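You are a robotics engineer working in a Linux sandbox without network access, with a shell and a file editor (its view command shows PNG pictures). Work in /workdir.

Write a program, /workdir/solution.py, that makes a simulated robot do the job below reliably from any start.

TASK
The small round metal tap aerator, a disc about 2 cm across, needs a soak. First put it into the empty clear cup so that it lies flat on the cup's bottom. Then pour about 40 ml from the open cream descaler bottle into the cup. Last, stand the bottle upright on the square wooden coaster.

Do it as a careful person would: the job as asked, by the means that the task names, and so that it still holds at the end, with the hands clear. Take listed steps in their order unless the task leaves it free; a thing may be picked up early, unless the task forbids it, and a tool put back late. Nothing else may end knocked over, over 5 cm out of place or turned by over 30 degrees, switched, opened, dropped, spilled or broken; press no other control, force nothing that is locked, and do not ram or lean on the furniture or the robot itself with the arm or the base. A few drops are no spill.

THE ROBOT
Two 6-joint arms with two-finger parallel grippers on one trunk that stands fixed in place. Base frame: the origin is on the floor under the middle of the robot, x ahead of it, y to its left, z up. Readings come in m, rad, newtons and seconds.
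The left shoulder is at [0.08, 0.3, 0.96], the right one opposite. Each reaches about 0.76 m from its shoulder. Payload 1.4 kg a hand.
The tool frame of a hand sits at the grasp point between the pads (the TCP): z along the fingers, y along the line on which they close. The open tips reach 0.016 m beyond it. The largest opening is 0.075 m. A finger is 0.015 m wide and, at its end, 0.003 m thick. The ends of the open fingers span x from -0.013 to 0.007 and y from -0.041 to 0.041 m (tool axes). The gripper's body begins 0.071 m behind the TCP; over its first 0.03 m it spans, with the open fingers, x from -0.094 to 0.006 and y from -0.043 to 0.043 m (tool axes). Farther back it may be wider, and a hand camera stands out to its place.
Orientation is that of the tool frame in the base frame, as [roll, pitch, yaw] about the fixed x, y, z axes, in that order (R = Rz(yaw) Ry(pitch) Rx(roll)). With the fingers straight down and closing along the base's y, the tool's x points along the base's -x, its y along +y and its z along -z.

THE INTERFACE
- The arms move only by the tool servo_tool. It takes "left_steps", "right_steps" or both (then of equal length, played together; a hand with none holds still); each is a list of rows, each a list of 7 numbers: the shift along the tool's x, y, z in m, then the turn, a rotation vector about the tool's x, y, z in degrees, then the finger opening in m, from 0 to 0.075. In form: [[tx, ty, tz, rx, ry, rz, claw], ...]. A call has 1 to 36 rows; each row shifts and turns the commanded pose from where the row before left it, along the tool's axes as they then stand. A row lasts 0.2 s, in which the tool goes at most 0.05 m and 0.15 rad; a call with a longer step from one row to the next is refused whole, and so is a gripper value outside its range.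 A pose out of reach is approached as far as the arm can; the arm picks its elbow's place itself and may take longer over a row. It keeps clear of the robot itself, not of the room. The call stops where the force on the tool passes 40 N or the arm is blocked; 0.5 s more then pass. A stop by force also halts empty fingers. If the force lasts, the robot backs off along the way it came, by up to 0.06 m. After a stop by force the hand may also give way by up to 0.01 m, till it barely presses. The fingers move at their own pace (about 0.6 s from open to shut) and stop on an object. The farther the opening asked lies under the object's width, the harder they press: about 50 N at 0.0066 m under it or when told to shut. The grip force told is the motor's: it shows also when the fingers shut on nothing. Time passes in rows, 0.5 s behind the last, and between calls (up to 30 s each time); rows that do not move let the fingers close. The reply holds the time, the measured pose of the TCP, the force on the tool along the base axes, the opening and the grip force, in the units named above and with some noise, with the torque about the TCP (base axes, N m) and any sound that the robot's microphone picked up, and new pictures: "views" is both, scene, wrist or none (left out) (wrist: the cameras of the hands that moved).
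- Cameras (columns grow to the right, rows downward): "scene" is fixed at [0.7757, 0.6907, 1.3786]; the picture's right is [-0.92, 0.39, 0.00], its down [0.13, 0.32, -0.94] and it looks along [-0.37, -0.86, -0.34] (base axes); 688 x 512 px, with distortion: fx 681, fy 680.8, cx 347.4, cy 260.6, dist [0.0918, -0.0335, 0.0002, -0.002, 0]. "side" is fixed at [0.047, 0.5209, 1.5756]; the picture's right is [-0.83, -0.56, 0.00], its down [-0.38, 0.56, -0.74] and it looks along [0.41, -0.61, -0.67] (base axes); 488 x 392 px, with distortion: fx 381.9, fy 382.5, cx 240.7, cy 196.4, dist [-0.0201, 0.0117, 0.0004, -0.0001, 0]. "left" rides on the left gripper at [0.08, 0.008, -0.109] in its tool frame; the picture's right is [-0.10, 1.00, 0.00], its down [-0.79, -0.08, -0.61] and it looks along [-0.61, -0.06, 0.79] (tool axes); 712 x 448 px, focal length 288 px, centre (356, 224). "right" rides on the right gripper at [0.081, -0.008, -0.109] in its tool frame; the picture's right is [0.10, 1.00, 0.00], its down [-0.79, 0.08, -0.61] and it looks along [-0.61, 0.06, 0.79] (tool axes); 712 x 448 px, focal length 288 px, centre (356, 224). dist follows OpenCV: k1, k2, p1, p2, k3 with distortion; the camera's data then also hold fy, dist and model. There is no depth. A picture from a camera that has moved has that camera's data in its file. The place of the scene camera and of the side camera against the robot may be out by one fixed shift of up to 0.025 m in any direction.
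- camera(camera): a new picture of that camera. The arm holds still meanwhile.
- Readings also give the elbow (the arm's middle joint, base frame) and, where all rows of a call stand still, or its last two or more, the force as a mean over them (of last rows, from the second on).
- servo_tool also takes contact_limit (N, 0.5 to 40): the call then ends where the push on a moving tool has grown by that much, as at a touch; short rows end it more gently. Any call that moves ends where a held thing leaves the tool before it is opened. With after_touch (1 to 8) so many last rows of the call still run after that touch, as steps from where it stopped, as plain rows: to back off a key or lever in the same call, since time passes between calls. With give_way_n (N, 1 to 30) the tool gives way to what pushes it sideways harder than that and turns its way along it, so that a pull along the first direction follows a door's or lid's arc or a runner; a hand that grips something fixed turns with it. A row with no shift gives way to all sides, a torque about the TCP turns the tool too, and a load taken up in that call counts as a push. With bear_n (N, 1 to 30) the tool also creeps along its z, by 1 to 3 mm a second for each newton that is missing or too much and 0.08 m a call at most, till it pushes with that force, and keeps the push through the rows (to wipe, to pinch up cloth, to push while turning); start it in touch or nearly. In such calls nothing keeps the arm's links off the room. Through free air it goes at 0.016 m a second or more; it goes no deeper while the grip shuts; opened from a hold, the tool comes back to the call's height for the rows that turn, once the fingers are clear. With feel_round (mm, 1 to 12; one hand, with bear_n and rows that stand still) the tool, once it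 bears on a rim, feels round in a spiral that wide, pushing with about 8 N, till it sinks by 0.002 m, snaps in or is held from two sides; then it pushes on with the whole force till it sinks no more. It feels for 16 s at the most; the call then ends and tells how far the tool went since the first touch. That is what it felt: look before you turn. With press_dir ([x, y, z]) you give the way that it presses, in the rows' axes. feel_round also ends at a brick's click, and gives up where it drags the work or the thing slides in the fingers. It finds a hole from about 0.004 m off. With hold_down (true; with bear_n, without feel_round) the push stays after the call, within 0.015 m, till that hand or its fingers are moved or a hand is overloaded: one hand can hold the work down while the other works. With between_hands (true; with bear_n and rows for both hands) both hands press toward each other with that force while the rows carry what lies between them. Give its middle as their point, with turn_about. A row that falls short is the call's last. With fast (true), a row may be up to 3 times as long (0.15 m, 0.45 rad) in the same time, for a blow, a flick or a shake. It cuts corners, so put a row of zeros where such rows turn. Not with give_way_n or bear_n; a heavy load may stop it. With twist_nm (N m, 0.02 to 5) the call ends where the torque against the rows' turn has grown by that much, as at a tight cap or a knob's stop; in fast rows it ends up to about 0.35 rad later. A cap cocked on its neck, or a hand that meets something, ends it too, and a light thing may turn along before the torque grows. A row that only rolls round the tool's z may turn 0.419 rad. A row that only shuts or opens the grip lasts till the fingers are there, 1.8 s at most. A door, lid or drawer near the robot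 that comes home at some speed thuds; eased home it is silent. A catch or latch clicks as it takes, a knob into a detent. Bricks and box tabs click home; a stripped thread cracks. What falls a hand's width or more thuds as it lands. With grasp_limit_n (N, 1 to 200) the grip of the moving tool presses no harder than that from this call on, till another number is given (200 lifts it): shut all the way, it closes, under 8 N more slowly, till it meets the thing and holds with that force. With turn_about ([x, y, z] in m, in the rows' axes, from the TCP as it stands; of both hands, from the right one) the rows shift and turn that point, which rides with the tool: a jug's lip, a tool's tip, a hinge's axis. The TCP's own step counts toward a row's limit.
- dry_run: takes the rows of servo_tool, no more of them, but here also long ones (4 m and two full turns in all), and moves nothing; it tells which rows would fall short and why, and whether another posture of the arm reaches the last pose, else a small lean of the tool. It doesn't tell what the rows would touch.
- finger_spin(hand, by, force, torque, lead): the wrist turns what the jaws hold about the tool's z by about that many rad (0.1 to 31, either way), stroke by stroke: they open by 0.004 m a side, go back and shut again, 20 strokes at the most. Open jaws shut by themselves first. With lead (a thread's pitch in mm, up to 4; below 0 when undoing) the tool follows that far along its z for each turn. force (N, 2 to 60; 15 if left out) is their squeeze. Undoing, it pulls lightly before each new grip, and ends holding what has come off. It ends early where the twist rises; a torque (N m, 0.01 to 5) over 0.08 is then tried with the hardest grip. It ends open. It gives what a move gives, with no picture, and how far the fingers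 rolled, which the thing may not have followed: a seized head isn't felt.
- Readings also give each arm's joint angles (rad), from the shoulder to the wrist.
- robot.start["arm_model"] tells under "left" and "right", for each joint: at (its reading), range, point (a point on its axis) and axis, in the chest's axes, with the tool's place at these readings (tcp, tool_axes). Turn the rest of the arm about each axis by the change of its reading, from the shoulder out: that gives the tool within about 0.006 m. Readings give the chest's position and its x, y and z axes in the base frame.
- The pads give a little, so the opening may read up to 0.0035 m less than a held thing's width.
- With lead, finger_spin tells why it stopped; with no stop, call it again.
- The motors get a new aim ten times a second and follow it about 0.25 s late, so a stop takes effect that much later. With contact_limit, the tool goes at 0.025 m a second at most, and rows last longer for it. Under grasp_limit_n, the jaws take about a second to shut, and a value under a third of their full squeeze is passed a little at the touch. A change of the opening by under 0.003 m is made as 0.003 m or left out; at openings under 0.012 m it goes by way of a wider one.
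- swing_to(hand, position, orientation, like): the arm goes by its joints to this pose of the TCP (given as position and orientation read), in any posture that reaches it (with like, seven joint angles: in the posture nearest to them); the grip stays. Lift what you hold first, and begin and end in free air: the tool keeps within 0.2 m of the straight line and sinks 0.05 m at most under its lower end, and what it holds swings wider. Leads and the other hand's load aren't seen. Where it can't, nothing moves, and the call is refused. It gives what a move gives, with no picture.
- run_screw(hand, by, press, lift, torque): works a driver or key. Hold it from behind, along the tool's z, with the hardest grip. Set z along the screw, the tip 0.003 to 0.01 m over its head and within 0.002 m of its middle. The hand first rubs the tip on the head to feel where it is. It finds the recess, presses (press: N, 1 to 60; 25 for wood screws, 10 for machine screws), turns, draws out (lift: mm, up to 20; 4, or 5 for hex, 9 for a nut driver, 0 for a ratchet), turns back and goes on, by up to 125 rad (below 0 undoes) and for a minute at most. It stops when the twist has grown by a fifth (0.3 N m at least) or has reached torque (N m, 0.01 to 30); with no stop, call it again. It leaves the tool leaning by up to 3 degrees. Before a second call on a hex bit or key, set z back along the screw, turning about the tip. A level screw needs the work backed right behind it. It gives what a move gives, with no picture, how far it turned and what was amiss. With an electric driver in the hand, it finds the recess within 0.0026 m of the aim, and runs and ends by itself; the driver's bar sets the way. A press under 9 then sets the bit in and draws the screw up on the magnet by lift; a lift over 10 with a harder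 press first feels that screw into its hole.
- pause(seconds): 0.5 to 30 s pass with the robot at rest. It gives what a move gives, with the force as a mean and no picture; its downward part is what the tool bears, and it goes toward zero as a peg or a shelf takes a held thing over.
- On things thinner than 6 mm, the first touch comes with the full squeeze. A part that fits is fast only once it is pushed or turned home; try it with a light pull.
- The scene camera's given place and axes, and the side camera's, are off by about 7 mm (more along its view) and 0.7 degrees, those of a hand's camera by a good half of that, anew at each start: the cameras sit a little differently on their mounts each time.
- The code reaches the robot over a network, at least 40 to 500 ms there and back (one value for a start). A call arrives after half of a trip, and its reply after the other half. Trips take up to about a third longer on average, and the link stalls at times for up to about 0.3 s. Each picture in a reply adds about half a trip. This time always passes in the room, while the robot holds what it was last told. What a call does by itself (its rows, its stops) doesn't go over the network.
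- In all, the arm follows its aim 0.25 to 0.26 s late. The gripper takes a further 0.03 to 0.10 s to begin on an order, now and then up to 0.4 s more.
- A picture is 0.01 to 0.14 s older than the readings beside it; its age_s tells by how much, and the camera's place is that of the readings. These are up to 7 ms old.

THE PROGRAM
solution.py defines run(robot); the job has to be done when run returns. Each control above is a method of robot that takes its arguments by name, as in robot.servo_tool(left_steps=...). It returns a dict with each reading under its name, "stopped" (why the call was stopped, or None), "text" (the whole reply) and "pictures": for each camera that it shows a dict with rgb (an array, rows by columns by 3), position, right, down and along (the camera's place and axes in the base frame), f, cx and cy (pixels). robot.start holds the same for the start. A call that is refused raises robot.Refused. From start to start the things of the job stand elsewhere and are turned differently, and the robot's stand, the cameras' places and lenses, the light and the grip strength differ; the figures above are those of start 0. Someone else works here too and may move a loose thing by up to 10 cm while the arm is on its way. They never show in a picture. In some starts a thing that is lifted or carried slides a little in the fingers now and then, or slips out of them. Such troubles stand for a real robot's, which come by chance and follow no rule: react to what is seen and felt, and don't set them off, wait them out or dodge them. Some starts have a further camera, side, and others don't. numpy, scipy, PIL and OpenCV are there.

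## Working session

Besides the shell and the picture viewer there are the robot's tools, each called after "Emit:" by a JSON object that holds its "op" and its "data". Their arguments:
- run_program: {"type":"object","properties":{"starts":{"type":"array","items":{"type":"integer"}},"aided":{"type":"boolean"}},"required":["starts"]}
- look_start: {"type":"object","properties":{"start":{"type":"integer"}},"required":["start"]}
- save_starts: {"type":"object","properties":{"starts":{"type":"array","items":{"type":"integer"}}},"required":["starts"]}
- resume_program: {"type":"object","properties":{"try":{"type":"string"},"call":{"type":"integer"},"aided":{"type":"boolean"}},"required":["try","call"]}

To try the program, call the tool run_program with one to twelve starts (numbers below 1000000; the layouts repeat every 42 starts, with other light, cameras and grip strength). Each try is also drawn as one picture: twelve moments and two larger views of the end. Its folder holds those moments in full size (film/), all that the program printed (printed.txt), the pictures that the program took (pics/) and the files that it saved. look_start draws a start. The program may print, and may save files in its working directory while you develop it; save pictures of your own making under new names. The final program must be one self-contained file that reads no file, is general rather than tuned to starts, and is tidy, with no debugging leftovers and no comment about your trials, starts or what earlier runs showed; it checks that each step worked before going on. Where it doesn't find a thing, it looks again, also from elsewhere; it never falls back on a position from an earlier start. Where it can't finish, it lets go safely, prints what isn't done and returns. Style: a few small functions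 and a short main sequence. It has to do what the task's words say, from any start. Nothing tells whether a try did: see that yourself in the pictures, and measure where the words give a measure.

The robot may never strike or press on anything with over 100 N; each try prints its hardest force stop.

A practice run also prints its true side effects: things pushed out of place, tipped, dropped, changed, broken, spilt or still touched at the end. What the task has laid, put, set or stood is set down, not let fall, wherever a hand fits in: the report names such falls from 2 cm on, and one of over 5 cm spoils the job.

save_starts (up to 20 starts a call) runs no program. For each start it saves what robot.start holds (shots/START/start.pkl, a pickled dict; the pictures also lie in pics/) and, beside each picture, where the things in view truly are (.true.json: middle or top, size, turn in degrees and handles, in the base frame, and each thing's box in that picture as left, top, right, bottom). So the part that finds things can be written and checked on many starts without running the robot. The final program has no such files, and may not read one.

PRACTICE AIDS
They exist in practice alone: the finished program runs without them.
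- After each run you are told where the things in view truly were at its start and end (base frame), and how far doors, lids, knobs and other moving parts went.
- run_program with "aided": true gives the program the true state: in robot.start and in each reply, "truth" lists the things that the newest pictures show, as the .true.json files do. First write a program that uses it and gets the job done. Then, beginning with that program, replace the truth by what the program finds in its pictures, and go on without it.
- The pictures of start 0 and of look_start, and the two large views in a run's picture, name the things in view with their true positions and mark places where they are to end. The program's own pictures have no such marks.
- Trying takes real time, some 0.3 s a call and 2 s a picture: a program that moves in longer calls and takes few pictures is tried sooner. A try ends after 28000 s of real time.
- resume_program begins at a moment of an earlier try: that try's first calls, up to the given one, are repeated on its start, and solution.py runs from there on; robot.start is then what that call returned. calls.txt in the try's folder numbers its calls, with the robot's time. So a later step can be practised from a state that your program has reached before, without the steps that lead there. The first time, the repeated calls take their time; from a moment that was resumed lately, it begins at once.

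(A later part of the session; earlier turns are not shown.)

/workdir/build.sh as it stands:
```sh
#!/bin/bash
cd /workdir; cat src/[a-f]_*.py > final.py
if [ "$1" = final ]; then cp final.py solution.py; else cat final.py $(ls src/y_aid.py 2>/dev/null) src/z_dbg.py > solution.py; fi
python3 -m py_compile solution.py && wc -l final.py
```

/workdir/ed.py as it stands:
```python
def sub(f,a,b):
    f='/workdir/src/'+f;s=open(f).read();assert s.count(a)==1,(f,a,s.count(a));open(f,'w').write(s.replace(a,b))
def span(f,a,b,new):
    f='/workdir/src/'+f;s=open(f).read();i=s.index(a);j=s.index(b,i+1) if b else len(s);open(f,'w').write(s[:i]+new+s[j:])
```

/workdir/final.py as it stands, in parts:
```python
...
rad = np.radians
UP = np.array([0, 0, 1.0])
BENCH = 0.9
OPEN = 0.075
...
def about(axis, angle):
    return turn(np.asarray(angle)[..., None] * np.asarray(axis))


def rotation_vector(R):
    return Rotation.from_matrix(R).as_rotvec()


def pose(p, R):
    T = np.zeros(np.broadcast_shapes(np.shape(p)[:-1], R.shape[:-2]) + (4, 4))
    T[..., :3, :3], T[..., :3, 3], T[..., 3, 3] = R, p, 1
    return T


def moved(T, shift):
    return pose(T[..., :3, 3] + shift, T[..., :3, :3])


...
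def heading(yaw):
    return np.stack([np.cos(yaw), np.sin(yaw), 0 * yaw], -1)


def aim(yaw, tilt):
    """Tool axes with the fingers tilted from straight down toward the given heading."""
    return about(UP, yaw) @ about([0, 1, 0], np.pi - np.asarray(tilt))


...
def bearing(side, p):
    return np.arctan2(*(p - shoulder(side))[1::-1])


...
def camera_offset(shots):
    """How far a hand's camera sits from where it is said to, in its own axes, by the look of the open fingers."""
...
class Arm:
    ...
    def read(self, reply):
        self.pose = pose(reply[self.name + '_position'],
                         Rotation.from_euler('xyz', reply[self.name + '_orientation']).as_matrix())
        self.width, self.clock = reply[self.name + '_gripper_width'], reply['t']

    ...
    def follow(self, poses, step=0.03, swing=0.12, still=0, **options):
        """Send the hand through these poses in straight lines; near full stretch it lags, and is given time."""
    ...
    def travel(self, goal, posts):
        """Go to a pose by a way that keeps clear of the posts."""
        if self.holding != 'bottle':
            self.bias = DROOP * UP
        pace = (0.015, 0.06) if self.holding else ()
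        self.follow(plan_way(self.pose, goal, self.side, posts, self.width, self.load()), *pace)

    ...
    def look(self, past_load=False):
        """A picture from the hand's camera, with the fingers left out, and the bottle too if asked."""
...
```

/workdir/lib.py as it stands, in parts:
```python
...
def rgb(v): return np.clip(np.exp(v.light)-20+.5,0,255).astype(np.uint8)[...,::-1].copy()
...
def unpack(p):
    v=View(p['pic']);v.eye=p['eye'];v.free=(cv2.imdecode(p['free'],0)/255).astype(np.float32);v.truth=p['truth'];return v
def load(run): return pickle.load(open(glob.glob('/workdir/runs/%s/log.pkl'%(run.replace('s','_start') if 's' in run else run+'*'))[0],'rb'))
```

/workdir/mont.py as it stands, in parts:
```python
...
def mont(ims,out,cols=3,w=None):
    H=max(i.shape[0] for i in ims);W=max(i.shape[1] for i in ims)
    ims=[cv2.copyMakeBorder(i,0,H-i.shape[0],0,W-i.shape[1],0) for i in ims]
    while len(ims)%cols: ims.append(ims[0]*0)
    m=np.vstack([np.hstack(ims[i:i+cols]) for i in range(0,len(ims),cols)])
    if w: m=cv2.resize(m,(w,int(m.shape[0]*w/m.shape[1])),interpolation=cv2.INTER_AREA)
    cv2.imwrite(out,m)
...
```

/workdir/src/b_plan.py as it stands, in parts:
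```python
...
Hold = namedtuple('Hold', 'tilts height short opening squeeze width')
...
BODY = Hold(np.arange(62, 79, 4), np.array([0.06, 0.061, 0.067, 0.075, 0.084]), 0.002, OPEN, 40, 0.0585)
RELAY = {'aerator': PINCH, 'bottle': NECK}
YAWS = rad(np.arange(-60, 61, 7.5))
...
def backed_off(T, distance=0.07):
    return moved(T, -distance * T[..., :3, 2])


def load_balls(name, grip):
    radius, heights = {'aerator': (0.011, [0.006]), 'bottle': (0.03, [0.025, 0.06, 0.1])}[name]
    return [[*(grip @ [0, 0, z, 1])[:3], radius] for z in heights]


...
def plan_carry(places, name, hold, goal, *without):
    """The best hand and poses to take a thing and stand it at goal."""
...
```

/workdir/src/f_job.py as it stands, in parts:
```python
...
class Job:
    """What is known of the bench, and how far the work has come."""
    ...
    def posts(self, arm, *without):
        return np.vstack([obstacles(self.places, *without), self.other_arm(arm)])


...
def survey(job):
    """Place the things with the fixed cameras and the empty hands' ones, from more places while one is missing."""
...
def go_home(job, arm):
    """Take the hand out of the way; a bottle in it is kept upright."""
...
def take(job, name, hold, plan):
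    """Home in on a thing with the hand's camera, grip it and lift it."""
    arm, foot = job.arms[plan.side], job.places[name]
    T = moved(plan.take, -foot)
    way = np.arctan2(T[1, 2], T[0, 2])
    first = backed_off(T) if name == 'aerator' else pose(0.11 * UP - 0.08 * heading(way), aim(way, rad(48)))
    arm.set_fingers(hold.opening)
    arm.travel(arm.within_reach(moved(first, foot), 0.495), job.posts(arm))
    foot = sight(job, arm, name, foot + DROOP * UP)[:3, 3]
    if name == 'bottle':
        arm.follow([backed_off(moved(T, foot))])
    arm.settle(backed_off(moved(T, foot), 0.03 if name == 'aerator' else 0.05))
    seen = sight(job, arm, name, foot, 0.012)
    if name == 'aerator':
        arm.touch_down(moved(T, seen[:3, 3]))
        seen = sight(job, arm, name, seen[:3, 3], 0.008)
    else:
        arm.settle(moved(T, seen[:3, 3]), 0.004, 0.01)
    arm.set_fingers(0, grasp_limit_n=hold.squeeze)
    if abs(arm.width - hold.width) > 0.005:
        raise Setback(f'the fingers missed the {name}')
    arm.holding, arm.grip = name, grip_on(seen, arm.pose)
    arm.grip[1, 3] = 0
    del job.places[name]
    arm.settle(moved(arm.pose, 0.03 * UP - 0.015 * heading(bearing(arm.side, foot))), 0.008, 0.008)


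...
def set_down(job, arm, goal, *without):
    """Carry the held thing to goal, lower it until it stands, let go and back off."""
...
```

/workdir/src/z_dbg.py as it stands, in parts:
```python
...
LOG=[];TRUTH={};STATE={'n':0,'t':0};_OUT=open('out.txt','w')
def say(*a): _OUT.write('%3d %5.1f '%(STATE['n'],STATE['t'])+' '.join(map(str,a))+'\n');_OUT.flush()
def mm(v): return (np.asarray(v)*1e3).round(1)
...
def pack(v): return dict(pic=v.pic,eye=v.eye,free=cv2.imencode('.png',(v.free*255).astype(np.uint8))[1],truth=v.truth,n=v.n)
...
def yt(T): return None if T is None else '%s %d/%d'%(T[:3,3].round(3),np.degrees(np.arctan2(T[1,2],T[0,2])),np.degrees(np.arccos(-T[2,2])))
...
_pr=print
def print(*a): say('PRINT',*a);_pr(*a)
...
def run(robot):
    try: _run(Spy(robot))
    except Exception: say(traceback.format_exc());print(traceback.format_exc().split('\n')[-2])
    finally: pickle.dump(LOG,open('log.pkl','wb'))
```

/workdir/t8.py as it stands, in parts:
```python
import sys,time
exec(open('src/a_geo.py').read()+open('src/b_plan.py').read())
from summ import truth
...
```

```bash
cd /workdir && python3 - <<'E'
from ed import *
sub('b_plan.py',"RELAY = {","RIM = Hold(np.arange(42, 67, 4), np.array([0.046] * 5 + [0.05, 0.056]), 0.002, OPEN, 10, 0.055)\nRELAY = {")
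sub('b_plan.py',"{'aerator': (0.011, [0.006]), 'bottle': (0.03, [0.025, 0.06, 0.1])}[name]","{'aerator': (0.011, [0.006]), 'cup': (0.03, [0.025]), 'bottle': (0.03, [0.025, 0.06, 0.1])}[name]")
sub('f_job.py',"first = backed_off(T) if name == 'aerator' else pose(0.11 * UP - 0.08 * heading(way), aim(way, rad(48)))","first = pose(0.11 * UP - 0.08 * heading(way), aim(way, rad(48))) if name == 'bottle' else backed_off(T)")
E
cat > src/y_aid.py <<'E'

def run(robot):
    job=Job(robot);job.soaking=True
    for arm in job.arms.values(): arm.opening=arm.width
    robot.camera(camera='scene');job.places={k:np.r_[t['centre'][:2],BENCH] for k,t in TRUTH.items() if k!='aerator'}
    for arm in job.arms.values(): go_home(job,arm)
    survey(job);home=job.places['cup']
    plan=plan_carry(job.places,'cup',RIM,home);say('plan',plan.risk,plan.side,yt(plan.take));arm=job.arms[plan.side]
    take(job,'cup',RIM,plan);job.places['cup']=home
    at=np.array([.45,.15*arm.side,1.07]);way=bearing(arm.side,at)
    def tipped(d,a): return pose(at,about(heading(way+rad(d)+np.pi/2),rad(a))@about(UP,way))@pose(-.03*UP,np.eye(3))@np.linalg.inv(arm.grip)
    arm.travel(tipped(0,0),job.posts(arm,'cup'))
    def show(tag):
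        v=arm.look();LOG.append(dict(kind='fit',view=pack(v),name='cup',guess=arm.pose@arm.grip,T=arm.pose@arm.grip,c=0,arms={}));a,c=TRUTH['aerator'],TRUTH['cup'];say('SHOW#%d'%(len(LOG)-1),tag,a['tilt'],c['tilt'],mm(np.subtract(a['centre'],c['centre'])),'%.4f'%arm.width)
    show('start')
    for d in(90,-90,180,0,90,-90):
        for a in(25,38,50) if d else (25,38):
            arm.follow([tipped(d,a)]);show((d,a))
        arm.follow([tipped(0,0)]);show('level')
    del job.places['cup'];set_down(job,arm,home)
E
./build.sh; sed -n 40,44p runs/019_start2/calls.txt; sed -n 38,42p runs/019_start12/calls.txt
```

```text
1029 final.py
40 85.6 s servo_tool
41 87.7 s servo_tool
42 90.4 s servo_tool
43 90.7 s camera
44 93.1 s servo_tool
38 75.8 s servo_tool
39 77.6 s servo_tool
40 80.0 s servo_tool
41 80.1 s camera
42 82.0 s servo_tool
```

Emit:
{"op": "resume_program", "data": {"try": "019_start12", "call": 40, "aided": true}}

```text
start 12: the program ran to its end; ended at 143 s after 29 calls; force stops 0; side effects: none; picture: runs/020_start12/film.png
truly, at the start (base frame, m): tap aerator middle [0.687, 0.137, 0.906], turned -90.0 degrees; dosing cup middle [0.525, -0.035, 0.93], turned 12.0 degrees; descaler bottle middle [0.694, -0.066, 0.965], turned -49.0 degrees; split wooden coaster middle [0.522, -0.171, 0.906], turned -54.0 degrees; touch-up paint tray middle [0.53, 0.41, 0.91], turned -90.0 degrees; paint pad middle [0.53, 0.184, 0.927], turned -90.0 degrees; right tool drawer middle [0.636, -0.28, 0.761], slid to 0.0 (shut 0.0, open 0.336); left tool drawer middle [0.636, 0.38, 0.761], slid to 0.0 (shut 0.0, open 0.336); pressure sprayer middle [0.63, -0.437, 1.006], turned -90.0 degrees; trimmer battery middle [0.58, 0.55, 0.932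], turned -90.0 degrees; glue gun switch middle [0.722, 0.312, 0.935], turned to -0.0 degrees (shut 0.0, open 40.0); glue gun middle [0.769, 0.3, 0.915], turned -90.0 degrees; sprayer vent key middle [0.676, -0.436, 1.056], slid to -0.0 (shut 0.0, open 0.003); sprayer pump handle middle [0.63, -0.436, 1.141], slid to -0.0 (shut 0.0, open 0.09); glue gun trigger middle [0.772, 0.317, 0.915], slid to -0.0 (shut 0.0, open 0.014); sprayer thumb trigger middle [0.63, -0.498, 1.105], slid to -0.0 (shut 0.0, open 0.003)
truly, at the end (base frame, m): tap aerator middle [0.518, -0.04, 0.914], turned 127.0 degrees; dosing cup middle [0.524, -0.035, 0.93], turned 11.0 degrees; descaler bottle middle [0.694, -0.066, 0.965], turned -49.0 degrees; split wooden coaster middle [0.522, -0.171, 0.906], turned -54.0 degrees; paint pad middle [0.53, 0.184, 0.927], turned -90.0 degrees; sprayer pump handle middle [0.63, -0.436, 1.141], slid to -0.0 (shut 0.0, open 0.09); touch-up paint tray middle [0.53, 0.41, 0.91], turned -90.0 degrees; sprayer thumb trigger middle [0.63, -0.498, 1.105], slid to -0.0 (shut 0.0, open 0.003); pressure sprayer middle [0.63, -0.437, 1.006], turned -90.0 degrees; sprayer vent key middle [0.676, -0.436, 1.056], slid to -0.0 (shut 0.0, open 0.003)
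truly, parts that move: right tool drawer slides from 0 (shut) to 336 (open) mm: 0 at the start, 0 to 0 on the way, 0 at the end; left tool drawer slides from 0 (shut) to 336 (open) mm: 0 at the start, 0 to 0 on the way, 0 at the end; glue gun switch turns from 0 (shut) to 40 (open) degrees: -0 at the start, -0 to -0 on the way, -0 at the end; sprayer vent key slides from 0 (shut) to 3 (open) mm: -0 at the start, -0 to -0 on the way, -0 at the end; sprayer pump handle slides from 0 (shut) to 90 (open) mm: -0 at the start, -0 to -0 on the way, -0 at the end; glue gun trigger slides from 0 (shut) to 14 (open) mm: -0 at the start, -0 to -0 on the way, -0 at the end; sprayer thumb trigger slides from 0 (shut) to 3 (open) mm: -0 at the start, -0 to -0 on the way, -0 at the end; lantern battery bay spring contact slides from 0 (shut) to 4 (open) mm: -0 at the start, -0 to -0 on the way, -0 at the end
<run_path>.Setback: the cup is not to be seen
```

```bash
cd /workdir && grep survey# runs/019_start12/out.txt runs/020_start12/out.txt | cut -c1-260; cat t26.py t27.py t28.py t31.py setw.py; python3 - <<'E'
from lib import *
L=load('020s12');e=[e for e in L if e['kind']=='survey'][-1];mont([rgb(unpack(v)) for v in e['views']],'view/a.jpg',3)
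E
```

```text
runs/019_start12/out.txt: 12  14.3 survey#0 {'aerator': (-2.0, -17.0), 'sprayer': (15.0, -8.0), 'pad': (5.0, -32.0), 'pad end': (0.535, 0.188), 'bottle': (6.0, -14.0), 'cap': (0.81, -0.09), 'coaster': (-2.0, -14.0), 'cup': (0.0, -15.0)}
runs/019_start12/out.txt: 57  97.8 survey#7 {'bottle': (6.0, -14.0), 'pad': (0.0, -32.0), 'pad end': (0.53, 0.188), 'sprayer': (15.0, -13.0), 'cap': (10.0, -10.0), 'coaster': (3.0, -9.0)}
runs/019_start12/out.txt: 61 121.9 survey#8 {'pad': (5.0, -27.0), 'pad end': (0.535, 0.193), 'bottle': (6.0, -14.0), 'coaster': (8.0, -14.0), 'sprayer': (15.0, -13.0), 'cap': (10.0, -10.0)}
runs/019_start12/out.txt: 65 130.6 survey#9 {'pad': (0.0, -32.0), 'pad end': (0.53, 0.188), 'coaster': (3.0, -14.0), 'bottle': (6.0, -14.0), 'sprayer': (10.0, -13.0), 'cap': (10.0, -10.0)}
runs/019_start12/out.txt: 69 140.3 survey#10 {'pad': (0.0, -32.0), 'pad end': (0.53, 0.188), 'coaster': (3.0, -14.0), 'cap': (15.0, -15.0), 'bottle': (6.0, -14.0), 'sprayer': (10.0, -13.0)}
runs/019_start12/out.txt: 73 149.7 survey#11 {'pad': (0.0, -32.0), 'pad end': (0.53, 0.188), 'coaster': (3.0, -14.0), 'bottle': (-14.0, -14.0), 'cap': (5.0, -15.0), 'sprayer': (5.0, -3.0)}
runs/019_start12/out.txt: 87 165.4 survey#12 {'bottle': (-4.0, -14.0), 'pad': (0.0, -32.0), 'pad end': (0.53, 0.188), 'sprayer': (15.0, -18.0), 'cap': (5.0, -10.0), 'coaster': (3.0, -14.0)}
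runs/019_start12/out.txt: 91 189.2 survey#13 {'pad': (5.0, -32.0), 'pad end': (0.535, 0.188), 'bottle': (-4.0, -14.0), 'sprayer': (15.0, -18.0), 'coaster': (8.0, -19.0), 'cap': (5.0, -10.0)}
runs/019_start12/out.txt: 95 198.2 survey#14 {'pad': (0.0, -32.0), 'pad end': (0.53, 0.188), 'bottle': (-4.0, -14.0), 'sprayer': (15.0, -18.0), 'coaster': (3.0, -14.0), 'cap': (5.0, -10.0)}
runs/019_start12/out.txt: 99 209.0 survey#15 {'pad': (0.0, -32.0), 'pad end': (0.53, 0.188), 'bottle': (-4.0, -14.0), 'sprayer': (15.0, -18.0), 'coaster': (3.0, -19.0), 'cap': (20.0, -10.0)}
runs/019_start12/out.txt:103 219.7 survey#16 {'pad': (0.0, -32.0), 'pad end': (0.53, 0.188), 'bottle': (-14.0, -14.0), 'coaster': (3.0, -14.0), 'sprayer': (15.0, -18.0), 'cap': (5.0, -10.0)}
runs/019_start12/out.txt:117 235.2 survey#17 {'pad': (0.0, -32.0), 'pad end': (0.53, 0.188), 'bottle': (6.0, -9.0), 'sprayer': (10.0, -13.0), 'cap': (5.0, -10.0), 'coaster': (3.0, -14.0)}
runs/019_start12/out.txt:121 258.6 survey#18 {'pad': (5.0, -32.0), 'pad end': (0.535, 0.188), 'bottle': (6.0, -9.0), 'coaster': (8.0, -14.0), 'sprayer': (10.0, -13.0), 'cap': (5.0, -10.0)}
runs/019_start12/out.txt:125 268.0 survey#19 {'pad': (0.0, -32.0), 'pad end': (0.53, 0.188), 'coaster': (3.0, -14.0), 'bottle': (-9.0, -14.0), 'sprayer': (10.0, -13.0), 'cap': (5.0, -10.0)}
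runs/019_start12/out.txt:129 278.5 survey#20 {'pad': (0.0, -32.0), 'pad end': (0.53, 0.188), 'coaster': (3.0, -19.0), 'cap': (10.0, -10.0), 'bottle': (-9.0, -14.0), 'sprayer': (10.0, -13.0)}
runs/019_start12/out.txt:133 288.9 survey#21 {'pad': (0.0, -32.0), 'pad end': (0.53, 0.188), 'coaster': (3.0, -14.0), 'bottle': (-14.0, -14.0), 'cap': (10.0, -10.0), 'sprayer': (10.0, -13.0)}
runs/019_start12/out.txt:147 304.7 survey#22 {'pad': (0.0, -32.0), 'pad end': (0.53, 0.188), 'bottle': (1.0, -14.0), 'sprayer': (15.0, -18.0), 'cap': (20.0, -10.0), 'coaster': (3.0, -9.0)}
runs/019_start12/out.txt:151 328.9 survey#23 {'pad': (5.0, -32.0), 'pad end': (0.535, 0.188), 'bottle': (1.0, -14.0), 'sprayer': (15.0, -18.0), 'coaster': (8.0, -14.0), 'cap': (20.0, -10.0)}
runs/019_start12/out.txt:155 337.7 survey#24 {'pad': (0.0, -32.0), 'pad end': (0.53, 0.188), 'coaster': (3.0, -14.0), 'sprayer': (10.0, -13.0), 'bottle': (-9.0, -14.0), 'cap': (20.0, -10.0)}
runs/019_start12/out.txt:159 348.5 survey#25 {'pad': (0.0, -32.0), 'pad end': (0.53, 0.188), 'coaster': (3.0, -14.0), 'cap': (25.0, -10.0), 'sprayer': (10.0, -13.0), 'bottle': (-9.0, -14.0)}
runs/019_start12/out.txt:163 358.7 survey#26 {'pad': (0.0, -32.0), 'pad end': (0.53, 0.188), 'coaster': (3.0, -14.0), 'bottle': (-14.0, -14.0), 'cap': (25.0, -10.0), 'sprayer': (10.0, -13.0)}
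runs/019_start12/out.txt:177 374.4 survey#27 {'pad': (0.0, -32.0), 'pad end': (0.53, 0.188), 'sprayer': (15.0, -13.0), 'bottle': (6.0, -9.0), 'cap': (25.0, -10.0), 'coaster': (3.0, -9.0)}
runs/019_start12/out.txt:181 397.8 survey#28 {'pad': (5.0, -32.0), 'pad end': (0.535, 0.188), 'sprayer': (15.0, -13.0), 'bottle': (6.0, -9.0), 'cap': (25.0, -10.0), 'coaster': (8.0, -14.0)}
runs/019_start12/out.txt:185 407.1 survey#29 {'pad': (0.0, -32.0), 'pad end': (0.53, 0.188), 'sprayer': (10.0, -13.0), 'coaster': (3.0, -14.0), 'bottle': (6.0, -9.0), 'cap': (25.0, -10.0)}
runs/019_start12/out.txt:189 417.6 survey#30 {'pad': (0.0, -32.0), 'pad end': (0.53, 0.188), 'coaster': (3.0, -14.0), 'cap': (25.0, -15.0), 'sprayer': (10.0, -13.0), 'bottle': (6.0, -9.0)}
runs/019_start12/out.txt:193 427.9 survey#31 {'pad': (0.0, -32.0), 'pad end': (0.53, 0.188), 'coaster': (3.0, -14.0), 'bottle': (6.0, -9.0), 'cap': (5.0, -10.0), 'sprayer': (10.0, -13.0)}
runs/020_start12/out.txt: 13  95.4 survey#0 {'sprayer': (10.0, -8.0), 'coaster': (-2.0, -14.0), 'bottle': (-4.0, -9.0), 'pad': (0.0, -32.0), 'pad end': (0.53, 0.188), 'cap': (0.0, -10.0)}
runs/020_start12/out.txt: 17 113.4 survey#1 {'sprayer': (10.0, -8.0), 'pad': (0.0, -27.0), 'pad end': (0.53, 0.193), 'coaster': (3.0, -19.0), 'bottle': (-4.0, -9.0), 'cap': (0.0, -10.0)}
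runs/020_start12/out.txt: 21 122.2 survey#2 {'pad': (-5.0, -32.0), 'pad end': (0.525, 0.188), 'sprayer': (5.0, -8.0), 'coaster': (-2.0, -14.0), 'bottle': (-4.0, -9.0), 'cap': (-155.0, -5.0)}
runs/020_start12/out.txt: 25 132.5 survey#3 {'pad': (0.0, -32.0), 'pad end': (0.53, 0.188), 'coaster': (3.0, -19.0), 'sprayer': (5.0, -8.0), 'cap': (35.0, -15.0), 'bottle': (-4.0, -9.0)}
runs/020_start12/out.txt: 29 142.8 survey#4 {'pad': (-5.0, -32.0), 'pad end': (0.525, 0.188), 'coaster': (3.0, -14.0), 'sprayer': (5.0, -3.0), 'bottle': (-19.0, -14.0), 'cap': (35.0, -15.0)}
from lib import *
# dataset of surveys
D=[]
for d in sorted(glob.glob('runs/0[1-9][0-9]*')):
    if not os.path.exists(d+'/log.pkl') or d<'runs/012': continue
    L=pickle.load(open(d+'/log.pkl','rb'));S=[e for e in L if e['kind']=='survey']
    if not S or d[5:8] in('012','015'): continue
    for j,e in enumerate(S[:1]+S[-1:]*(len(S)>1)):
        D.append((d[5:].replace('_start','s')+'ab'[j],e))
pickle.dump(D,open('surveys.pkl','wb'));print([n for n,_ in D])
ims=[]
for n,e in D[:40:3]:
  for k in (0,4):
    v=unpack(e['views'][k]);im=rgb(v)
    for name,t in e['truth'].items():
        T=pose(np.r_[t['centre'][:2],.9],about(UP,rad(t['yaw'])))
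        for p in drawn(v,name,T[None])[0]: cv2.circle(im,(int(p[0]*16),int(p[1]*16)),18,(255,0,0),-1,cv2.LINE_AA,4)
    ims.append(cv2.resize(im,(534,336)))
mont(ims[:9],'view/a.jpg',3)
from lib import *
D=pickle.load(open('surveys.pkl','rb'));os.makedirs('/tmp/fe',exist_ok=True)
for n,e in D[int(sys.argv[1])::2]:
    if os.path.exists('/tmp/fe/%s.pkl'%n): continue
    t0=time.time();V=[unpack(p) for p in e['views']]
    R={k:[(np.concatenate([c for c,_ in C]).astype(np.int32)[:,None],np.concatenate([F for _,F in C]).astype(np.float16)) for C in([cues(v,k,s) for s in rad(np.arange(0,90,11.25 if k=='coaster' else 99))] for v in V)] for k in KEY if k!='pad'}
    pickle.dump(R,open('/tmp/fe/%s.pkl'%n,'wb'));print(n,time.time()-t0,flush=True)
from lib import *
FN='1 edge weak dB dG dP dR aB aG aP in_sp out_sp in_wood out_wood'.split()
from scipy.optimize import minimize
from scipy.special import logsumexp
D=[(n,e['truth']) for n,e in pickle.load(open('surveys.pkl','rb'))];FE={n:pickle.load(open('/tmp/fe/%s.pkl'%n,'rb')) for n,_ in D}
P=GRID.reshape(-1,3)
def tpos(t,k,n):
    if k in t: return np.array(t[k]['centre'][:2])
def usable(t,k): return k in t and t[k]['foot_top_z'][0]<.902+.012*(k=='bottle') and t[k]['tilt']<10 and not(k=='aerator' and np.linalg.norm(np.subtract(t[k]['centre'],t['cup']['centre'])[:2])<.025)
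def bags(k,use):
    B=[]
    for n,t in D:
        if not usable(t,k): continue
        for I,F in FE[n][k]:
            d=np.linalg.norm(P[I[:,0],:2]-tpos(t,k,n),axis=1);F=F[:,use].astype(np.float32)
            B.append((F[d<.055],F[d>.075]))
    return B
def train(k,use,w0=None):
    B=bags(k,use);w=np.zeros(len(use));w[:2]=[-8,10]
    if k!='coaster':
        j=FN.index({'pad':'dR','cap':'dR'}.get(k,'dG'))
        if j in use: w[use.index(j)]=4
    else: w[0]=-12;w[use.index(FN.index('out_wood'))]=6;w[use.index(FN.index('aG'))]=-4;w[2]=4;w[-2:]=7;w[0]=-16
    H=[np.zeros(0,int)]*len(B)
    for it in range(4):
        H=[np.union1d(h,(N@w).argsort()[-150:]) for h,(_,N) in zip(H,B)];S=[(A[(A@w).argsort()[-60:]],N[h]) for h,(A,N) in zip(H,B)]
        def loss(w):
            L,g=.05*(w[1:]**2).sum(),.1*w*(np.arange(len(w))>0)
            for A,N in S:
                a,n=A@w,N@w;ln=logsumexp(np.r_[0,n]);L+=ln;g=g+np.exp(n-ln)@N
                if len(A):
                    j=a.argmax();p=1/(1+np.exp(-a[j]));c=[1e-4,1e-3,.01,.02][it];L-=np.log(c+p);g=g-p*(1-p)/(c+p)*A[j]
            return L,g
        r=minimize(loss,w,jac=True,method='L-BFGS-B',options=dict(maxiter=60));w=r.x
    return w,r.fun
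def spread(m,sig):
    x=np.arange(-14,15)*CELL;s=-(x/sig)**2/2
    return ndimage.grey_dilation(ndimage.grey_dilation(m,structure=s[:,None]),structure=s[None])
def fused(n,k,w,use,sig=.018,floor=-4):
    tot=0
    for I,F in FE[n][k]:
        m=np.full(len(P),floor,np.float32);np.maximum.at(m,I[:,0],(F[:,use].astype(np.float32)@w).clip(max=4));tot=tot+spread(m.reshape(GRID.shape[:2]),sig)-floor
    return tot
def report(k,w,use):
    o=[]
    for n,t in D:
        if not usable(t,k): continue
        m=fused(n,k,w,use).ravel();d=np.linalg.norm(P[:,:2]-tpos(t,k,n),axis=1);i=np.where(d<.05,m,-9).argmax()
        o.append((m[i],m[d>.09].max(),d[i]*1e3))
    o=np.array(o);print('   true',np.sort(o[:,0]).round()[:6],'false',np.sort(o[:,1]).round()[-4:],'margin',np.sort(o[:,0]-o[:,1]).round()[:5],'err',np.sort(o[:,2]).round()[-5:],flush=True)
if __name__=='__main__':
  use=[FN.index(x) for x in sys.argv[1:]] or list(range(len(FN)));print([FN[i] for i in use]);W={}
  for k in [k for k in KEY if k!='pad']:
    use=list(range(len(FN)+2*(k=='coaster')))
    w,l=train(k,use);W[k]=w;w=W[k]=w.round();print(k,'%.0f'%l,w.astype(int).tolist());report(k,w,use)
  pickle.dump(W,open('/tmp/w.pkl','wb'))
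from lib import *
D=pickle.load(open('surveys.pkl','rb'))
for n,e in D[int(sys.argv[1])::2]:
    if len(sys.argv)>2 and not any(n.startswith(a) for a in sys.argv[2:]): continue
    V=[unpack(p) for p in e['views']];t=e['truth'];t0=time.time();P=find_things(V,list(KEY))
    if 'pad' in P: P['pad']=(P['pad']+P['pad end'])/2
    print(n,' '.join('%s %s(%d)'%(k[:3],'-' if k not in P else '?' if k not in t else '%.0f'%(1e3*np.linalg.norm((P[k]-t[k]['centre'])[:2])),sum(v.cache[k] for v in V).max()) for k in KEY),'%.0fs'%(time.time()-t0),flush=True)
import pickle
from ed import *
W=pickle.load(open('/tmp/w.pkl','rb'))
span('e_find.py','LOOKS = {','\n\n\ndef tones','LOOKS = {'+',\n         '.join("'%s': %s"%(k,W[k].astype(int).tolist()) for k in W)+'}')
```

View /workdir/view/a.jpg

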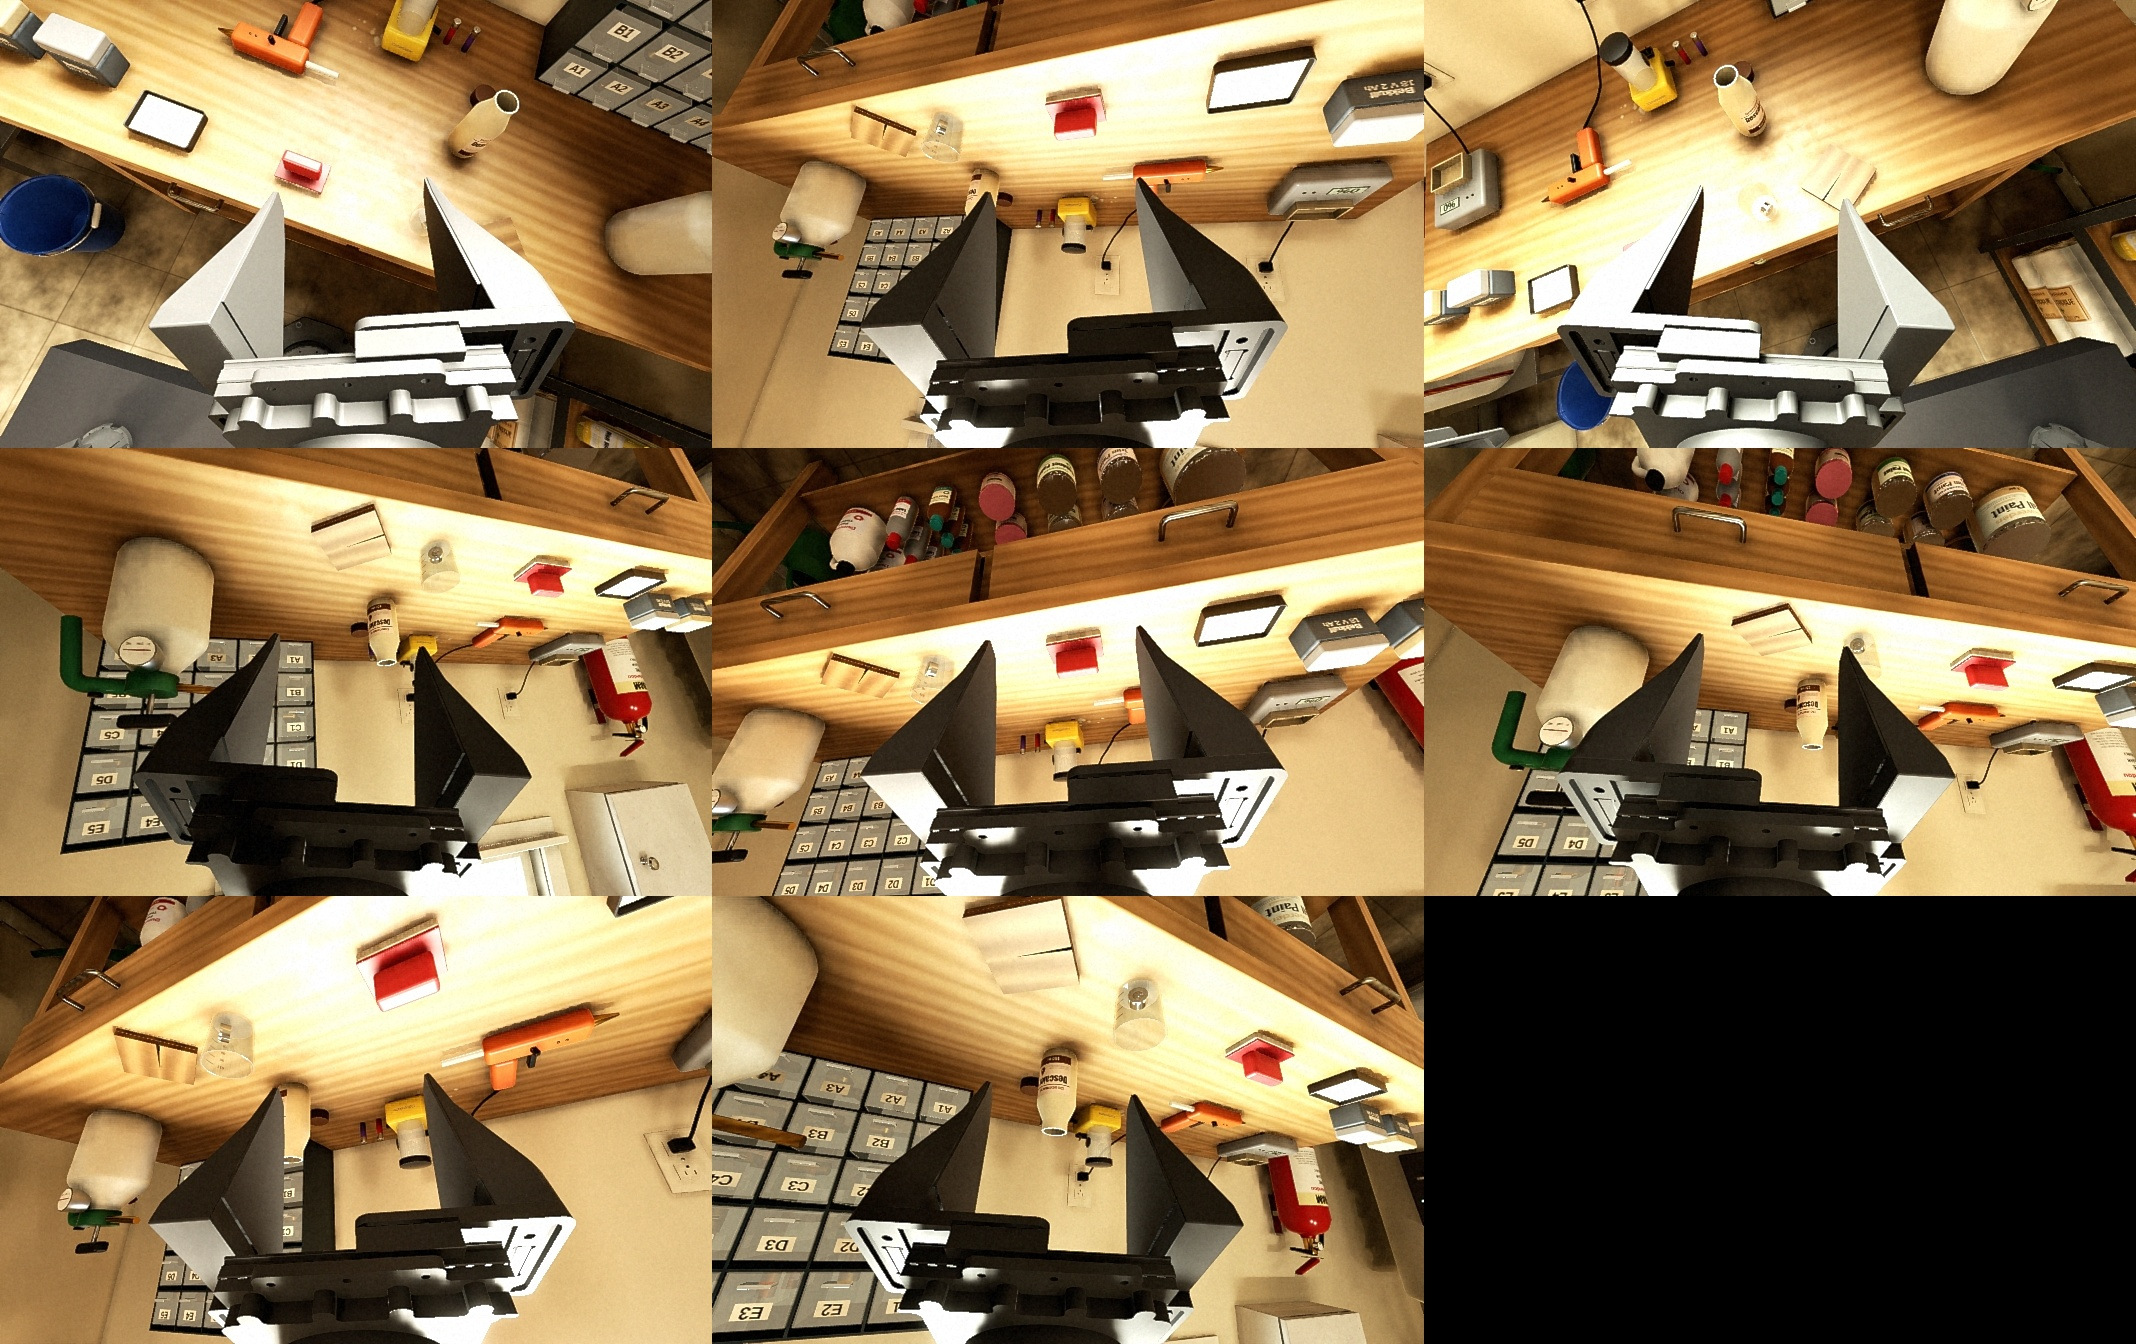

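```bash
cd /workdir && python3 - <<'E'
from ed import *
sub('y_aid.py',"    survey(job);home=job.places['cup']\n","""    for arm in job.arms.values(): arm.camera_offset=camera_offset([(arm.look(),arm.pose)])[0]
    home=job.places['cup']
""")
sub('z_dbg.py',"print(traceback.format_exc().split('\\n')[-2])","_pr(traceback.format_exc().split('\\n')[-2])")
E
./build.sh
```

```text
1029 final.py
```

Emit:
{"op": "resume_program", "data": {"try": "019_start12", "call": 40, "aided": true}}

```text
start 12: the program ran to its end; ended at 173 s after 79 calls; force stops 0; side effects: none; picture: runs/021_start12/film.png
truly, at the start (base frame, m): tap aerator middle [0.687, 0.137, 0.906], turned -90.0 degrees; dosing cup middle [0.525, -0.035, 0.93], turned 12.0 degrees; descaler bottle middle [0.694, -0.066, 0.965], turned -49.0 degrees; split wooden coaster middle [0.522, -0.171, 0.906], turned -54.0 degrees; touch-up paint tray middle [0.53, 0.41, 0.91], turned -90.0 degrees; paint pad middle [0.53, 0.184, 0.927], turned -90.0 degrees; right tool drawer middle [0.636, -0.28, 0.761], slid to 0.0 (shut 0.0, open 0.336); left tool drawer middle [0.636, 0.38, 0.761], slid to 0.0 (shut 0.0, open 0.336); pressure sprayer middle [0.63, -0.437, 1.006], turned -90.0 degrees; trimmer battery middle [0.58, 0.55, 0.932], turned -90.0 degrees; glue gun switch middle [0.722, 0.312, 0.935], turned to -0.0 degrees (shut 0.0, open 40.0); glue gun middle [0.769, 0.3, 0.915], turned -90.0 degrees; sprayer vent key middle [0.676, -0.436, 1.056], slid to -0.0 (shut 0.0, open 0.003); sprayer pump handle middle [0.63, -0.436, 1.141], slid to -0.0 (shut 0.0, open 0.09); glue gun trigger middle [0.772, 0.317, 0.915], slid to -0.0 (shut 0.0, open 0.014); sprayer thumb trigger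 middle [0.63, -0.498, 1.105], slid to -0.0 (shut 0.0, open 0.003)
truly, at the end (base frame, m): tap aerator middle [0.519, -0.044, 0.914], turned 133.0 degrees; dosing cup middle [0.529, -0.034, 0.93], turned -1.0 degrees; descaler bottle middle [0.694, -0.066, 0.965], turned -49.0 degrees; split wooden coaster middle [0.522, -0.171, 0.906], turned -54.0 degrees; paint pad middle [0.53, 0.184, 0.927], turned -90.0 degrees; sprayer pump handle middle [0.63, -0.436, 1.141], slid to -0.0 (shut 0.0, open 0.09); touch-up paint tray middle [0.53, 0.41, 0.91], turned -90.0 degrees; sprayer thumb trigger middle [0.63, -0.498, 1.105], slid to -0.0 (shut 0.0, open 0.003); pressure sprayer middle [0.63, -0.437, 1.006], turned -90.0 degrees; sprayer vent key middle [0.676, -0.436, 1.056], slid to -0.0 (shut 0.0, open 0.003)
truly, parts that move: right tool drawer slides from 0 (shut) to 336 (open) mm: 0 at the start, 0 to 0 on the way, 0 at the end; left tool drawer slides from 0 (shut) to 336 (open) mm: 0 at the start, 0 to 0 on the way, 0 at the end; glue gun switch turns from 0 (shut) to 40 (open) degrees: -0 at the start, -0 to -0 on the way, -0 at the end; sprayer vent key slides from 0 (shut) to 3 (open) mm: -0 at the start, -0 to -0 on the way, -0 at the end; sprayer pump handle slides from 0 (shut) to 90 (open) mm: -0 at the start, -0 to -0 on the way, -0 at the end; glue gun trigger slides from 0 (shut) to 14 (open) mm: -0 at the start, -0 to -0 on the way, -0 at the end; sprayer thumb trigger slides from 0 (shut) to 3 (open) mm: -0 at the start, -0 to -0 on the way, -0 at the end; lantern switch turns from 0 (shut) to 40 (open) degrees: 0 at the start, 0 to 0 on the way, 0 at the end
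```

```bash
cd /workdir && grep -v "MOVED\|camera_off" runs/021_start12/out.txt | cut -c1-150
```

```text
  2  83.5 travel (1 calls) left to [0.331 0.244 1.158] -23/33 err [-0.1  0.3  7.2]
  3  86.3 set_fingers (1 calls) left 0.075 -> 0.0750
  4  87.6 travel (1 calls) right to [ 0.331 -0.244  1.158] 23/33 err [-0.3  0.2  6.5]
  5  89.2 set_fingers (1 calls) right 0.075 -> 0.0750
  7  89.2 plan 0.0 1 [ 0.522 -0.034  0.946] -35/42
  8  91.5 set_fingers (1 calls) left 0.075 -> 0.0750
  9  95.0 travel (1 calls) left to [ 0.484 -0.006  0.998] -35/42 err [-2.1  1.9 11.9]
 10  95.0 fit#0 cup 1.79 moved [-0.2 -5.8  3. ] lean [0.6 0.6] vs truth [-0.2 -5.8  9. ] tilt 0
 14  98.7 settle (4 calls) left err [-0.7  0.6 -2.2] bias [ 1.2 -2.  -8.9]
 15  98.7 fit#1 cup 2.14 moved [-2.   0.5  2. ] lean [-1.1  4.4] vs truth [-2.1 -5.3 11.1] tilt 0
 16 100.6 settle (1 calls) left err [-2.2  1.2 -0.4] bias [ 1.2 -2.  -8.9]
 17 103.3 set_fingers (1 calls) left 0.000 -> 0.0582
 18 104.9 settle (1 calls) left err [  2.2  -1.2 -10.8] bias [ 1.2 -2.  -8.9]
 18 104.9 take (11 calls) cup grip [32.1  0.  36.3]
 19 109.0 travel (1 calls) left to [0.45  0.147 1.088] -21/39 err [-0.9  1.3  1. ]
 20 109.0 SHOW#2 start 91 4 [ -6.  -6. -16.] 0.0582
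 22 110.5 SHOW#3 (90, 25) 68 22 [  4.   7. -19.] 0.0582
 24 111.6 SHOW#4 (90, 38) 55 35 [  1.   2. -21.] 0.0582
 26 113.2 SHOW#5 (90, 50) 44 47 [  1.  -3. -20.] 0.0573
 28 115.5 SHOW#6 level 92 3 [  6.  12. -16.] 0.0573
 30 117.0 SHOW#7 (-90, 25) 117 27 [ -1.  -4. -20.] 0.0573
 32 118.2 SHOW#8 (-90, 38) 130 40 [  0.   0. -20.] 0.0573
 34 119.2 SHOW#9 (-90, 50) 142 52 [  2.   4. -20.] 0.0573
 36 121.8 SHOW#10 level 93 3 [ -5. -13. -17.] 0.0573
 38 123.5 SHOW#11 (180, 25) 91 23 [  2. -15. -15.] 0.0573
 40 124.6 SHOW#12 (180, 38) 79 36 [  0.  -2. -19.] 0.0573
 42 125.7 SHOW#13 (180, 50) 75 48 [  3.  -4. -19.] 0.0573
 44 128.0 SHOW#14 level 93 3 [-11.   3. -16.] 0.0568
 46 133.1 SHOW#15 (0, 25) 105 20 [  2.  -6. -18.] 0.0568
 47 134.1 TEXT left hand out of reach, approached as far as the arm can: row 1 (row 1: joint 4 at its end (1 is at the shoulder); short by 0.018 m and
 48 134.1 SHOW#16 (0, 38) 106 21 [  1.  -6. -18.] 0.0568
 50 137.1 SHOW#17 level 90 3 [  7.  -9. -15.] 0.0561
 52 138.6 SHOW#18 (90, 25) 70 23 [  5.   2. -18.] 0.0561
 54 139.8 SHOW#19 (90, 38) 60 36 [  4.  -2. -19.] 0.0561
 56 141.0 SHOW#20 (90, 50) 43 48 [ -1.  -2. -21.] 0.0561
 58 143.3 SHOW#21 level 91 3 [  5.  14. -15.] 0.0561
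 60 144.8 SHOW#22 (-90, 25) 117 27 [ -3.  -5. -20.] 0.0561
 62 145.9 SHOW#23 (-90, 38) 130 40 [ -1.  -1. -21.] 0.0561
 64 147.0 SHOW#24 (-90, 50) 141 52 [  0.   4. -20.] 0.0561
 66 149.3 SHOW#25 level 94 7 [ -5. -12. -16.] 0.0559
 67 154.9 travel (1 calls) left to [ 0.524 -0.038  0.988] -35/39 err [ 1.5  2.8 14.1]
 74 164.0 touch_down (7 calls) left err [ 2.2 -0.4  3.7] bias [-1.1 -3.1 -3.7]
 75 165.8 set_fingers (1 calls) left 0.075 -> 0.0747
 77 167.6 fit#26 cup 1.89 moved [-2.1 -0.   4.6] lean [-0.9  1.3] vs truth [-4.8 -1.5 14.3] tilt 0
 78 171.4 travel (1 calls) left to [0.331 0.244 1.158] -23/33 err [-1.8  1.   5.4]
 79 173.0 set_fingers (1 calls) left 0.075 -> 0.0747
```

```bash
cd /workdir && python3 - <<'E'
from ed import *
span('y_aid.py',"    for d in(90,-90,180,0,90,-90):","    del job","""    def shake(poses,n):
        rows=[]
        for T in list(poses)*n+[tipped(0,0)]:
            T=moved(T,arm.bias);c,arm.command=np.linalg.inv(arm.command)@T,T
            rows.append([*c[:3,3].tolist(),*np.degrees(rotation_vector(c[:3,:3])).tolist(),arm.opening])
        r=robot.servo_tool(**{arm.name+'_steps':rows},fast=True);arm.read(r)
        if r['stopped']: arm.command=arm.pose
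    H=tipped(0,0);side=heading(way+np.pi/2);fwd=heading(way)
    for tag,poses in(('side3',[moved(H,.03*side),moved(H,-.03*side)]),('side7',[moved(H,.07*side),moved(H,-.07*side)]),
        ('side7x2',[moved(H,.07*side)]*2+[moved(H,-.07*side)]*2),('fwd5',[moved(H,.05*fwd),moved(H,-.05*fwd)]),
        ('roll',[tipped(90,12),tipped(-90,12)]),('up3',[moved(H,.03*UP),moved(H,-.03*UP)]),('up6',[moved(H,.06*UP),moved(H,-.06*UP)]),
        ('diag',[moved(H,.05*UP+.05*side),moved(H,-.05*UP-.05*side)])):
        for k in range(2):
            shake(poses,3);show(tag)
            if abs(TRUTH['aerator']['tilt']-90)>60: break
        else: continue
        break
""")
E
./build.sh
```

```text
1029 final.py
```

Emit:
{"op": "resume_program", "data": {"try": "019_start12", "call": 40, "aided": true}}

```text
start 12: the program ran to its end; ended at 176 s after 71 calls; force stops 0; side effects: none; picture: runs/022_start12/film.png
truly, at the start (base frame, m): tap aerator middle [0.687, 0.137, 0.906], turned -90.0 degrees; dosing cup middle [0.525, -0.035, 0.93], turned 12.0 degrees; descaler bottle middle [0.694, -0.066, 0.965], turned -49.0 degrees; split wooden coaster middle [0.522, -0.171, 0.906], turned -54.0 degrees; touch-up paint tray middle [0.53, 0.41, 0.91], turned -90.0 degrees; paint pad middle [0.53, 0.184, 0.927], turned -90.0 degrees; right tool drawer middle [0.636, -0.28, 0.761], slid to 0.0 (shut 0.0, open 0.336); left tool drawer middle [0.636, 0.38, 0.761], slid to 0.0 (shut 0.0, open 0.336); pressure sprayer middle [0.63, -0.437, 1.006], turned -90.0 degrees; trimmer battery middle [0.58, 0.55, 0.932], turned -90.0 degrees; glue gun switch middle [0.722, 0.312, 0.935], turned to -0.0 degrees (shut 0.0, open 40.0); glue gun middle [0.769, 0.3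, 0.915], turned -90.0 degrees; sprayer vent key middle [0.676, -0.436, 1.056], slid to -0.0 (shut 0.0, open 0.003); sprayer pump handle middle [0.63, -0.436, 1.141], slid to -0.0 (shut 0.0, open 0.09); glue gun trigger middle [0.772, 0.317, 0.915], slid to -0.0 (shut 0.0, open 0.014); sprayer thumb trigger middle [0.63, -0.498, 1.105], slid to -0.0 (shut 0.0, open 0.003)
truly, at the end (base frame, m): tap aerator middle [0.526, -0.036, 0.914], turned 62.0 degrees; dosing cup middle [0.538, -0.042, 0.93], turned -3.0 degrees; descaler bottle middle [0.694, -0.066, 0.965], turned -49.0 degrees; split wooden coaster middle [0.522, -0.171, 0.906], turned -54.0 degrees; paint pad middle [0.53, 0.184, 0.927], turned -90.0 degrees; touch-up paint tray middle [0.53, 0.41, 0.91], turned -90.0 degrees; sprayer pump handle middle [0.63, -0.436, 1.141], slid to -0.0 (shut 0.0, open 0.09); sprayer thumb trigger middle [0.63, -0.498, 1.105], slid to -0.0 (shut 0.0, open 0.003); pressure sprayer middle [0.63, -0.437, 1.006], turned -90.0 degrees; sprayer vent key middle [0.676, -0.436, 1.056], slid to -0.0 (shut 0.0, open 0.003); trimmer battery middle [0.58, 0.55, 0.932], turned -90.0 degrees
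truly, parts that move: right tool drawer slides from 0 (shut) to 336 (open) mm: 0 at the start, 0 to 0 on the way, 0 at the end; left tool drawer slides from 0 (shut) to 336 (open) mm: 0 at the start, 0 to 0 on the way, 0 at the end; glue gun switch turns from 0 (shut) to 40 (open) degrees: -0 at the start, -0 to -0 on the way, -0 at the end; sprayer vent key slides from 0 (shut) to 3 (open) mm: -0 at the start, -0 to -0 on the way, -0 at the end; sprayer pump handle slides from 0 (shut) to 90 (open) mm: -0 at the start, -0 to -0 on the way, -0 at the end; glue gun trigger slides from 0 (shut) to 14 (open) mm: -0 at the start, -0 to -0 on the way, -0 at the end; sprayer thumb trigger slides from 0 (shut) to 3 (open) mm: -0 at the start, -0 to -0 on the way, -0 at the end; lantern switch turns from 0 (shut) to 40 (open) degrees: 0 at the start, 0 to 0 on the way, 0 at the end
```

```bash
cd /workdir && grep "SHOW\|TEXT\|Error" runs/022_start12/out.txt | cut -c1-150
```

```text
 21 109.3 SHOW#2 start 91 4 [ -6.  -6. -16.] 0.0580
 23 111.4 SHOW#3 side3 91 3 [ -7. -10. -16.] 0.0570
 25 114.1 SHOW#4 side3 92 2 [ -7. -10. -16.] 0.0559
 27 116.2 SHOW#5 side7 94 8 [ -5. -13. -17.] 0.0559
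 29 118.3 SHOW#6 side7 94 9 [ -5. -12. -16.] 0.0559
 31 121.6 SHOW#7 side7x2 96 12 [ -7. -10. -17.] 0.0559
 33 124.9 SHOW#8 side7x2 108 18 [ -9.   0. -19.] 0.0557
 35 127.0 SHOW#9 fwd5 109 19 [ -8.   1. -19.] 0.0557
 37 129.1 SHOW#10 fwd5 109 19 [ -8.   1. -19.] 0.0557
 39 131.2 SHOW#11 roll 109 19 [ -8.   1. -20.] 0.0557
 41 133.3 SHOW#12 roll 109 19 [ -8.   1. -19.] 0.0557
 43 135.5 SHOW#13 up3 110 20 [ -8.   1. -19.] 0.0557
 45 137.6 SHOW#14 up3 111 21 [ -7.   1. -19.] 0.0557
 47 140.0 SHOW#15 up6 109 19 [ -8.   1. -20.] 0.0557
 49 142.3 SHOW#16 up6 108 18 [ -9.   1. -19.] 0.0557
 51 144.6 SHOW#17 diag 94 21 [ -5.  -2. -19.] 0.0557
 53 146.9 SHOW#18 diag 108 18 [ -8.   1. -19.] 0.0557
 67 168.6 TEXT left hand out of reach, approached as far as the arm can: row 1 (row 1: the arm can't take that pose from this posture; short by 0.0 m 
```

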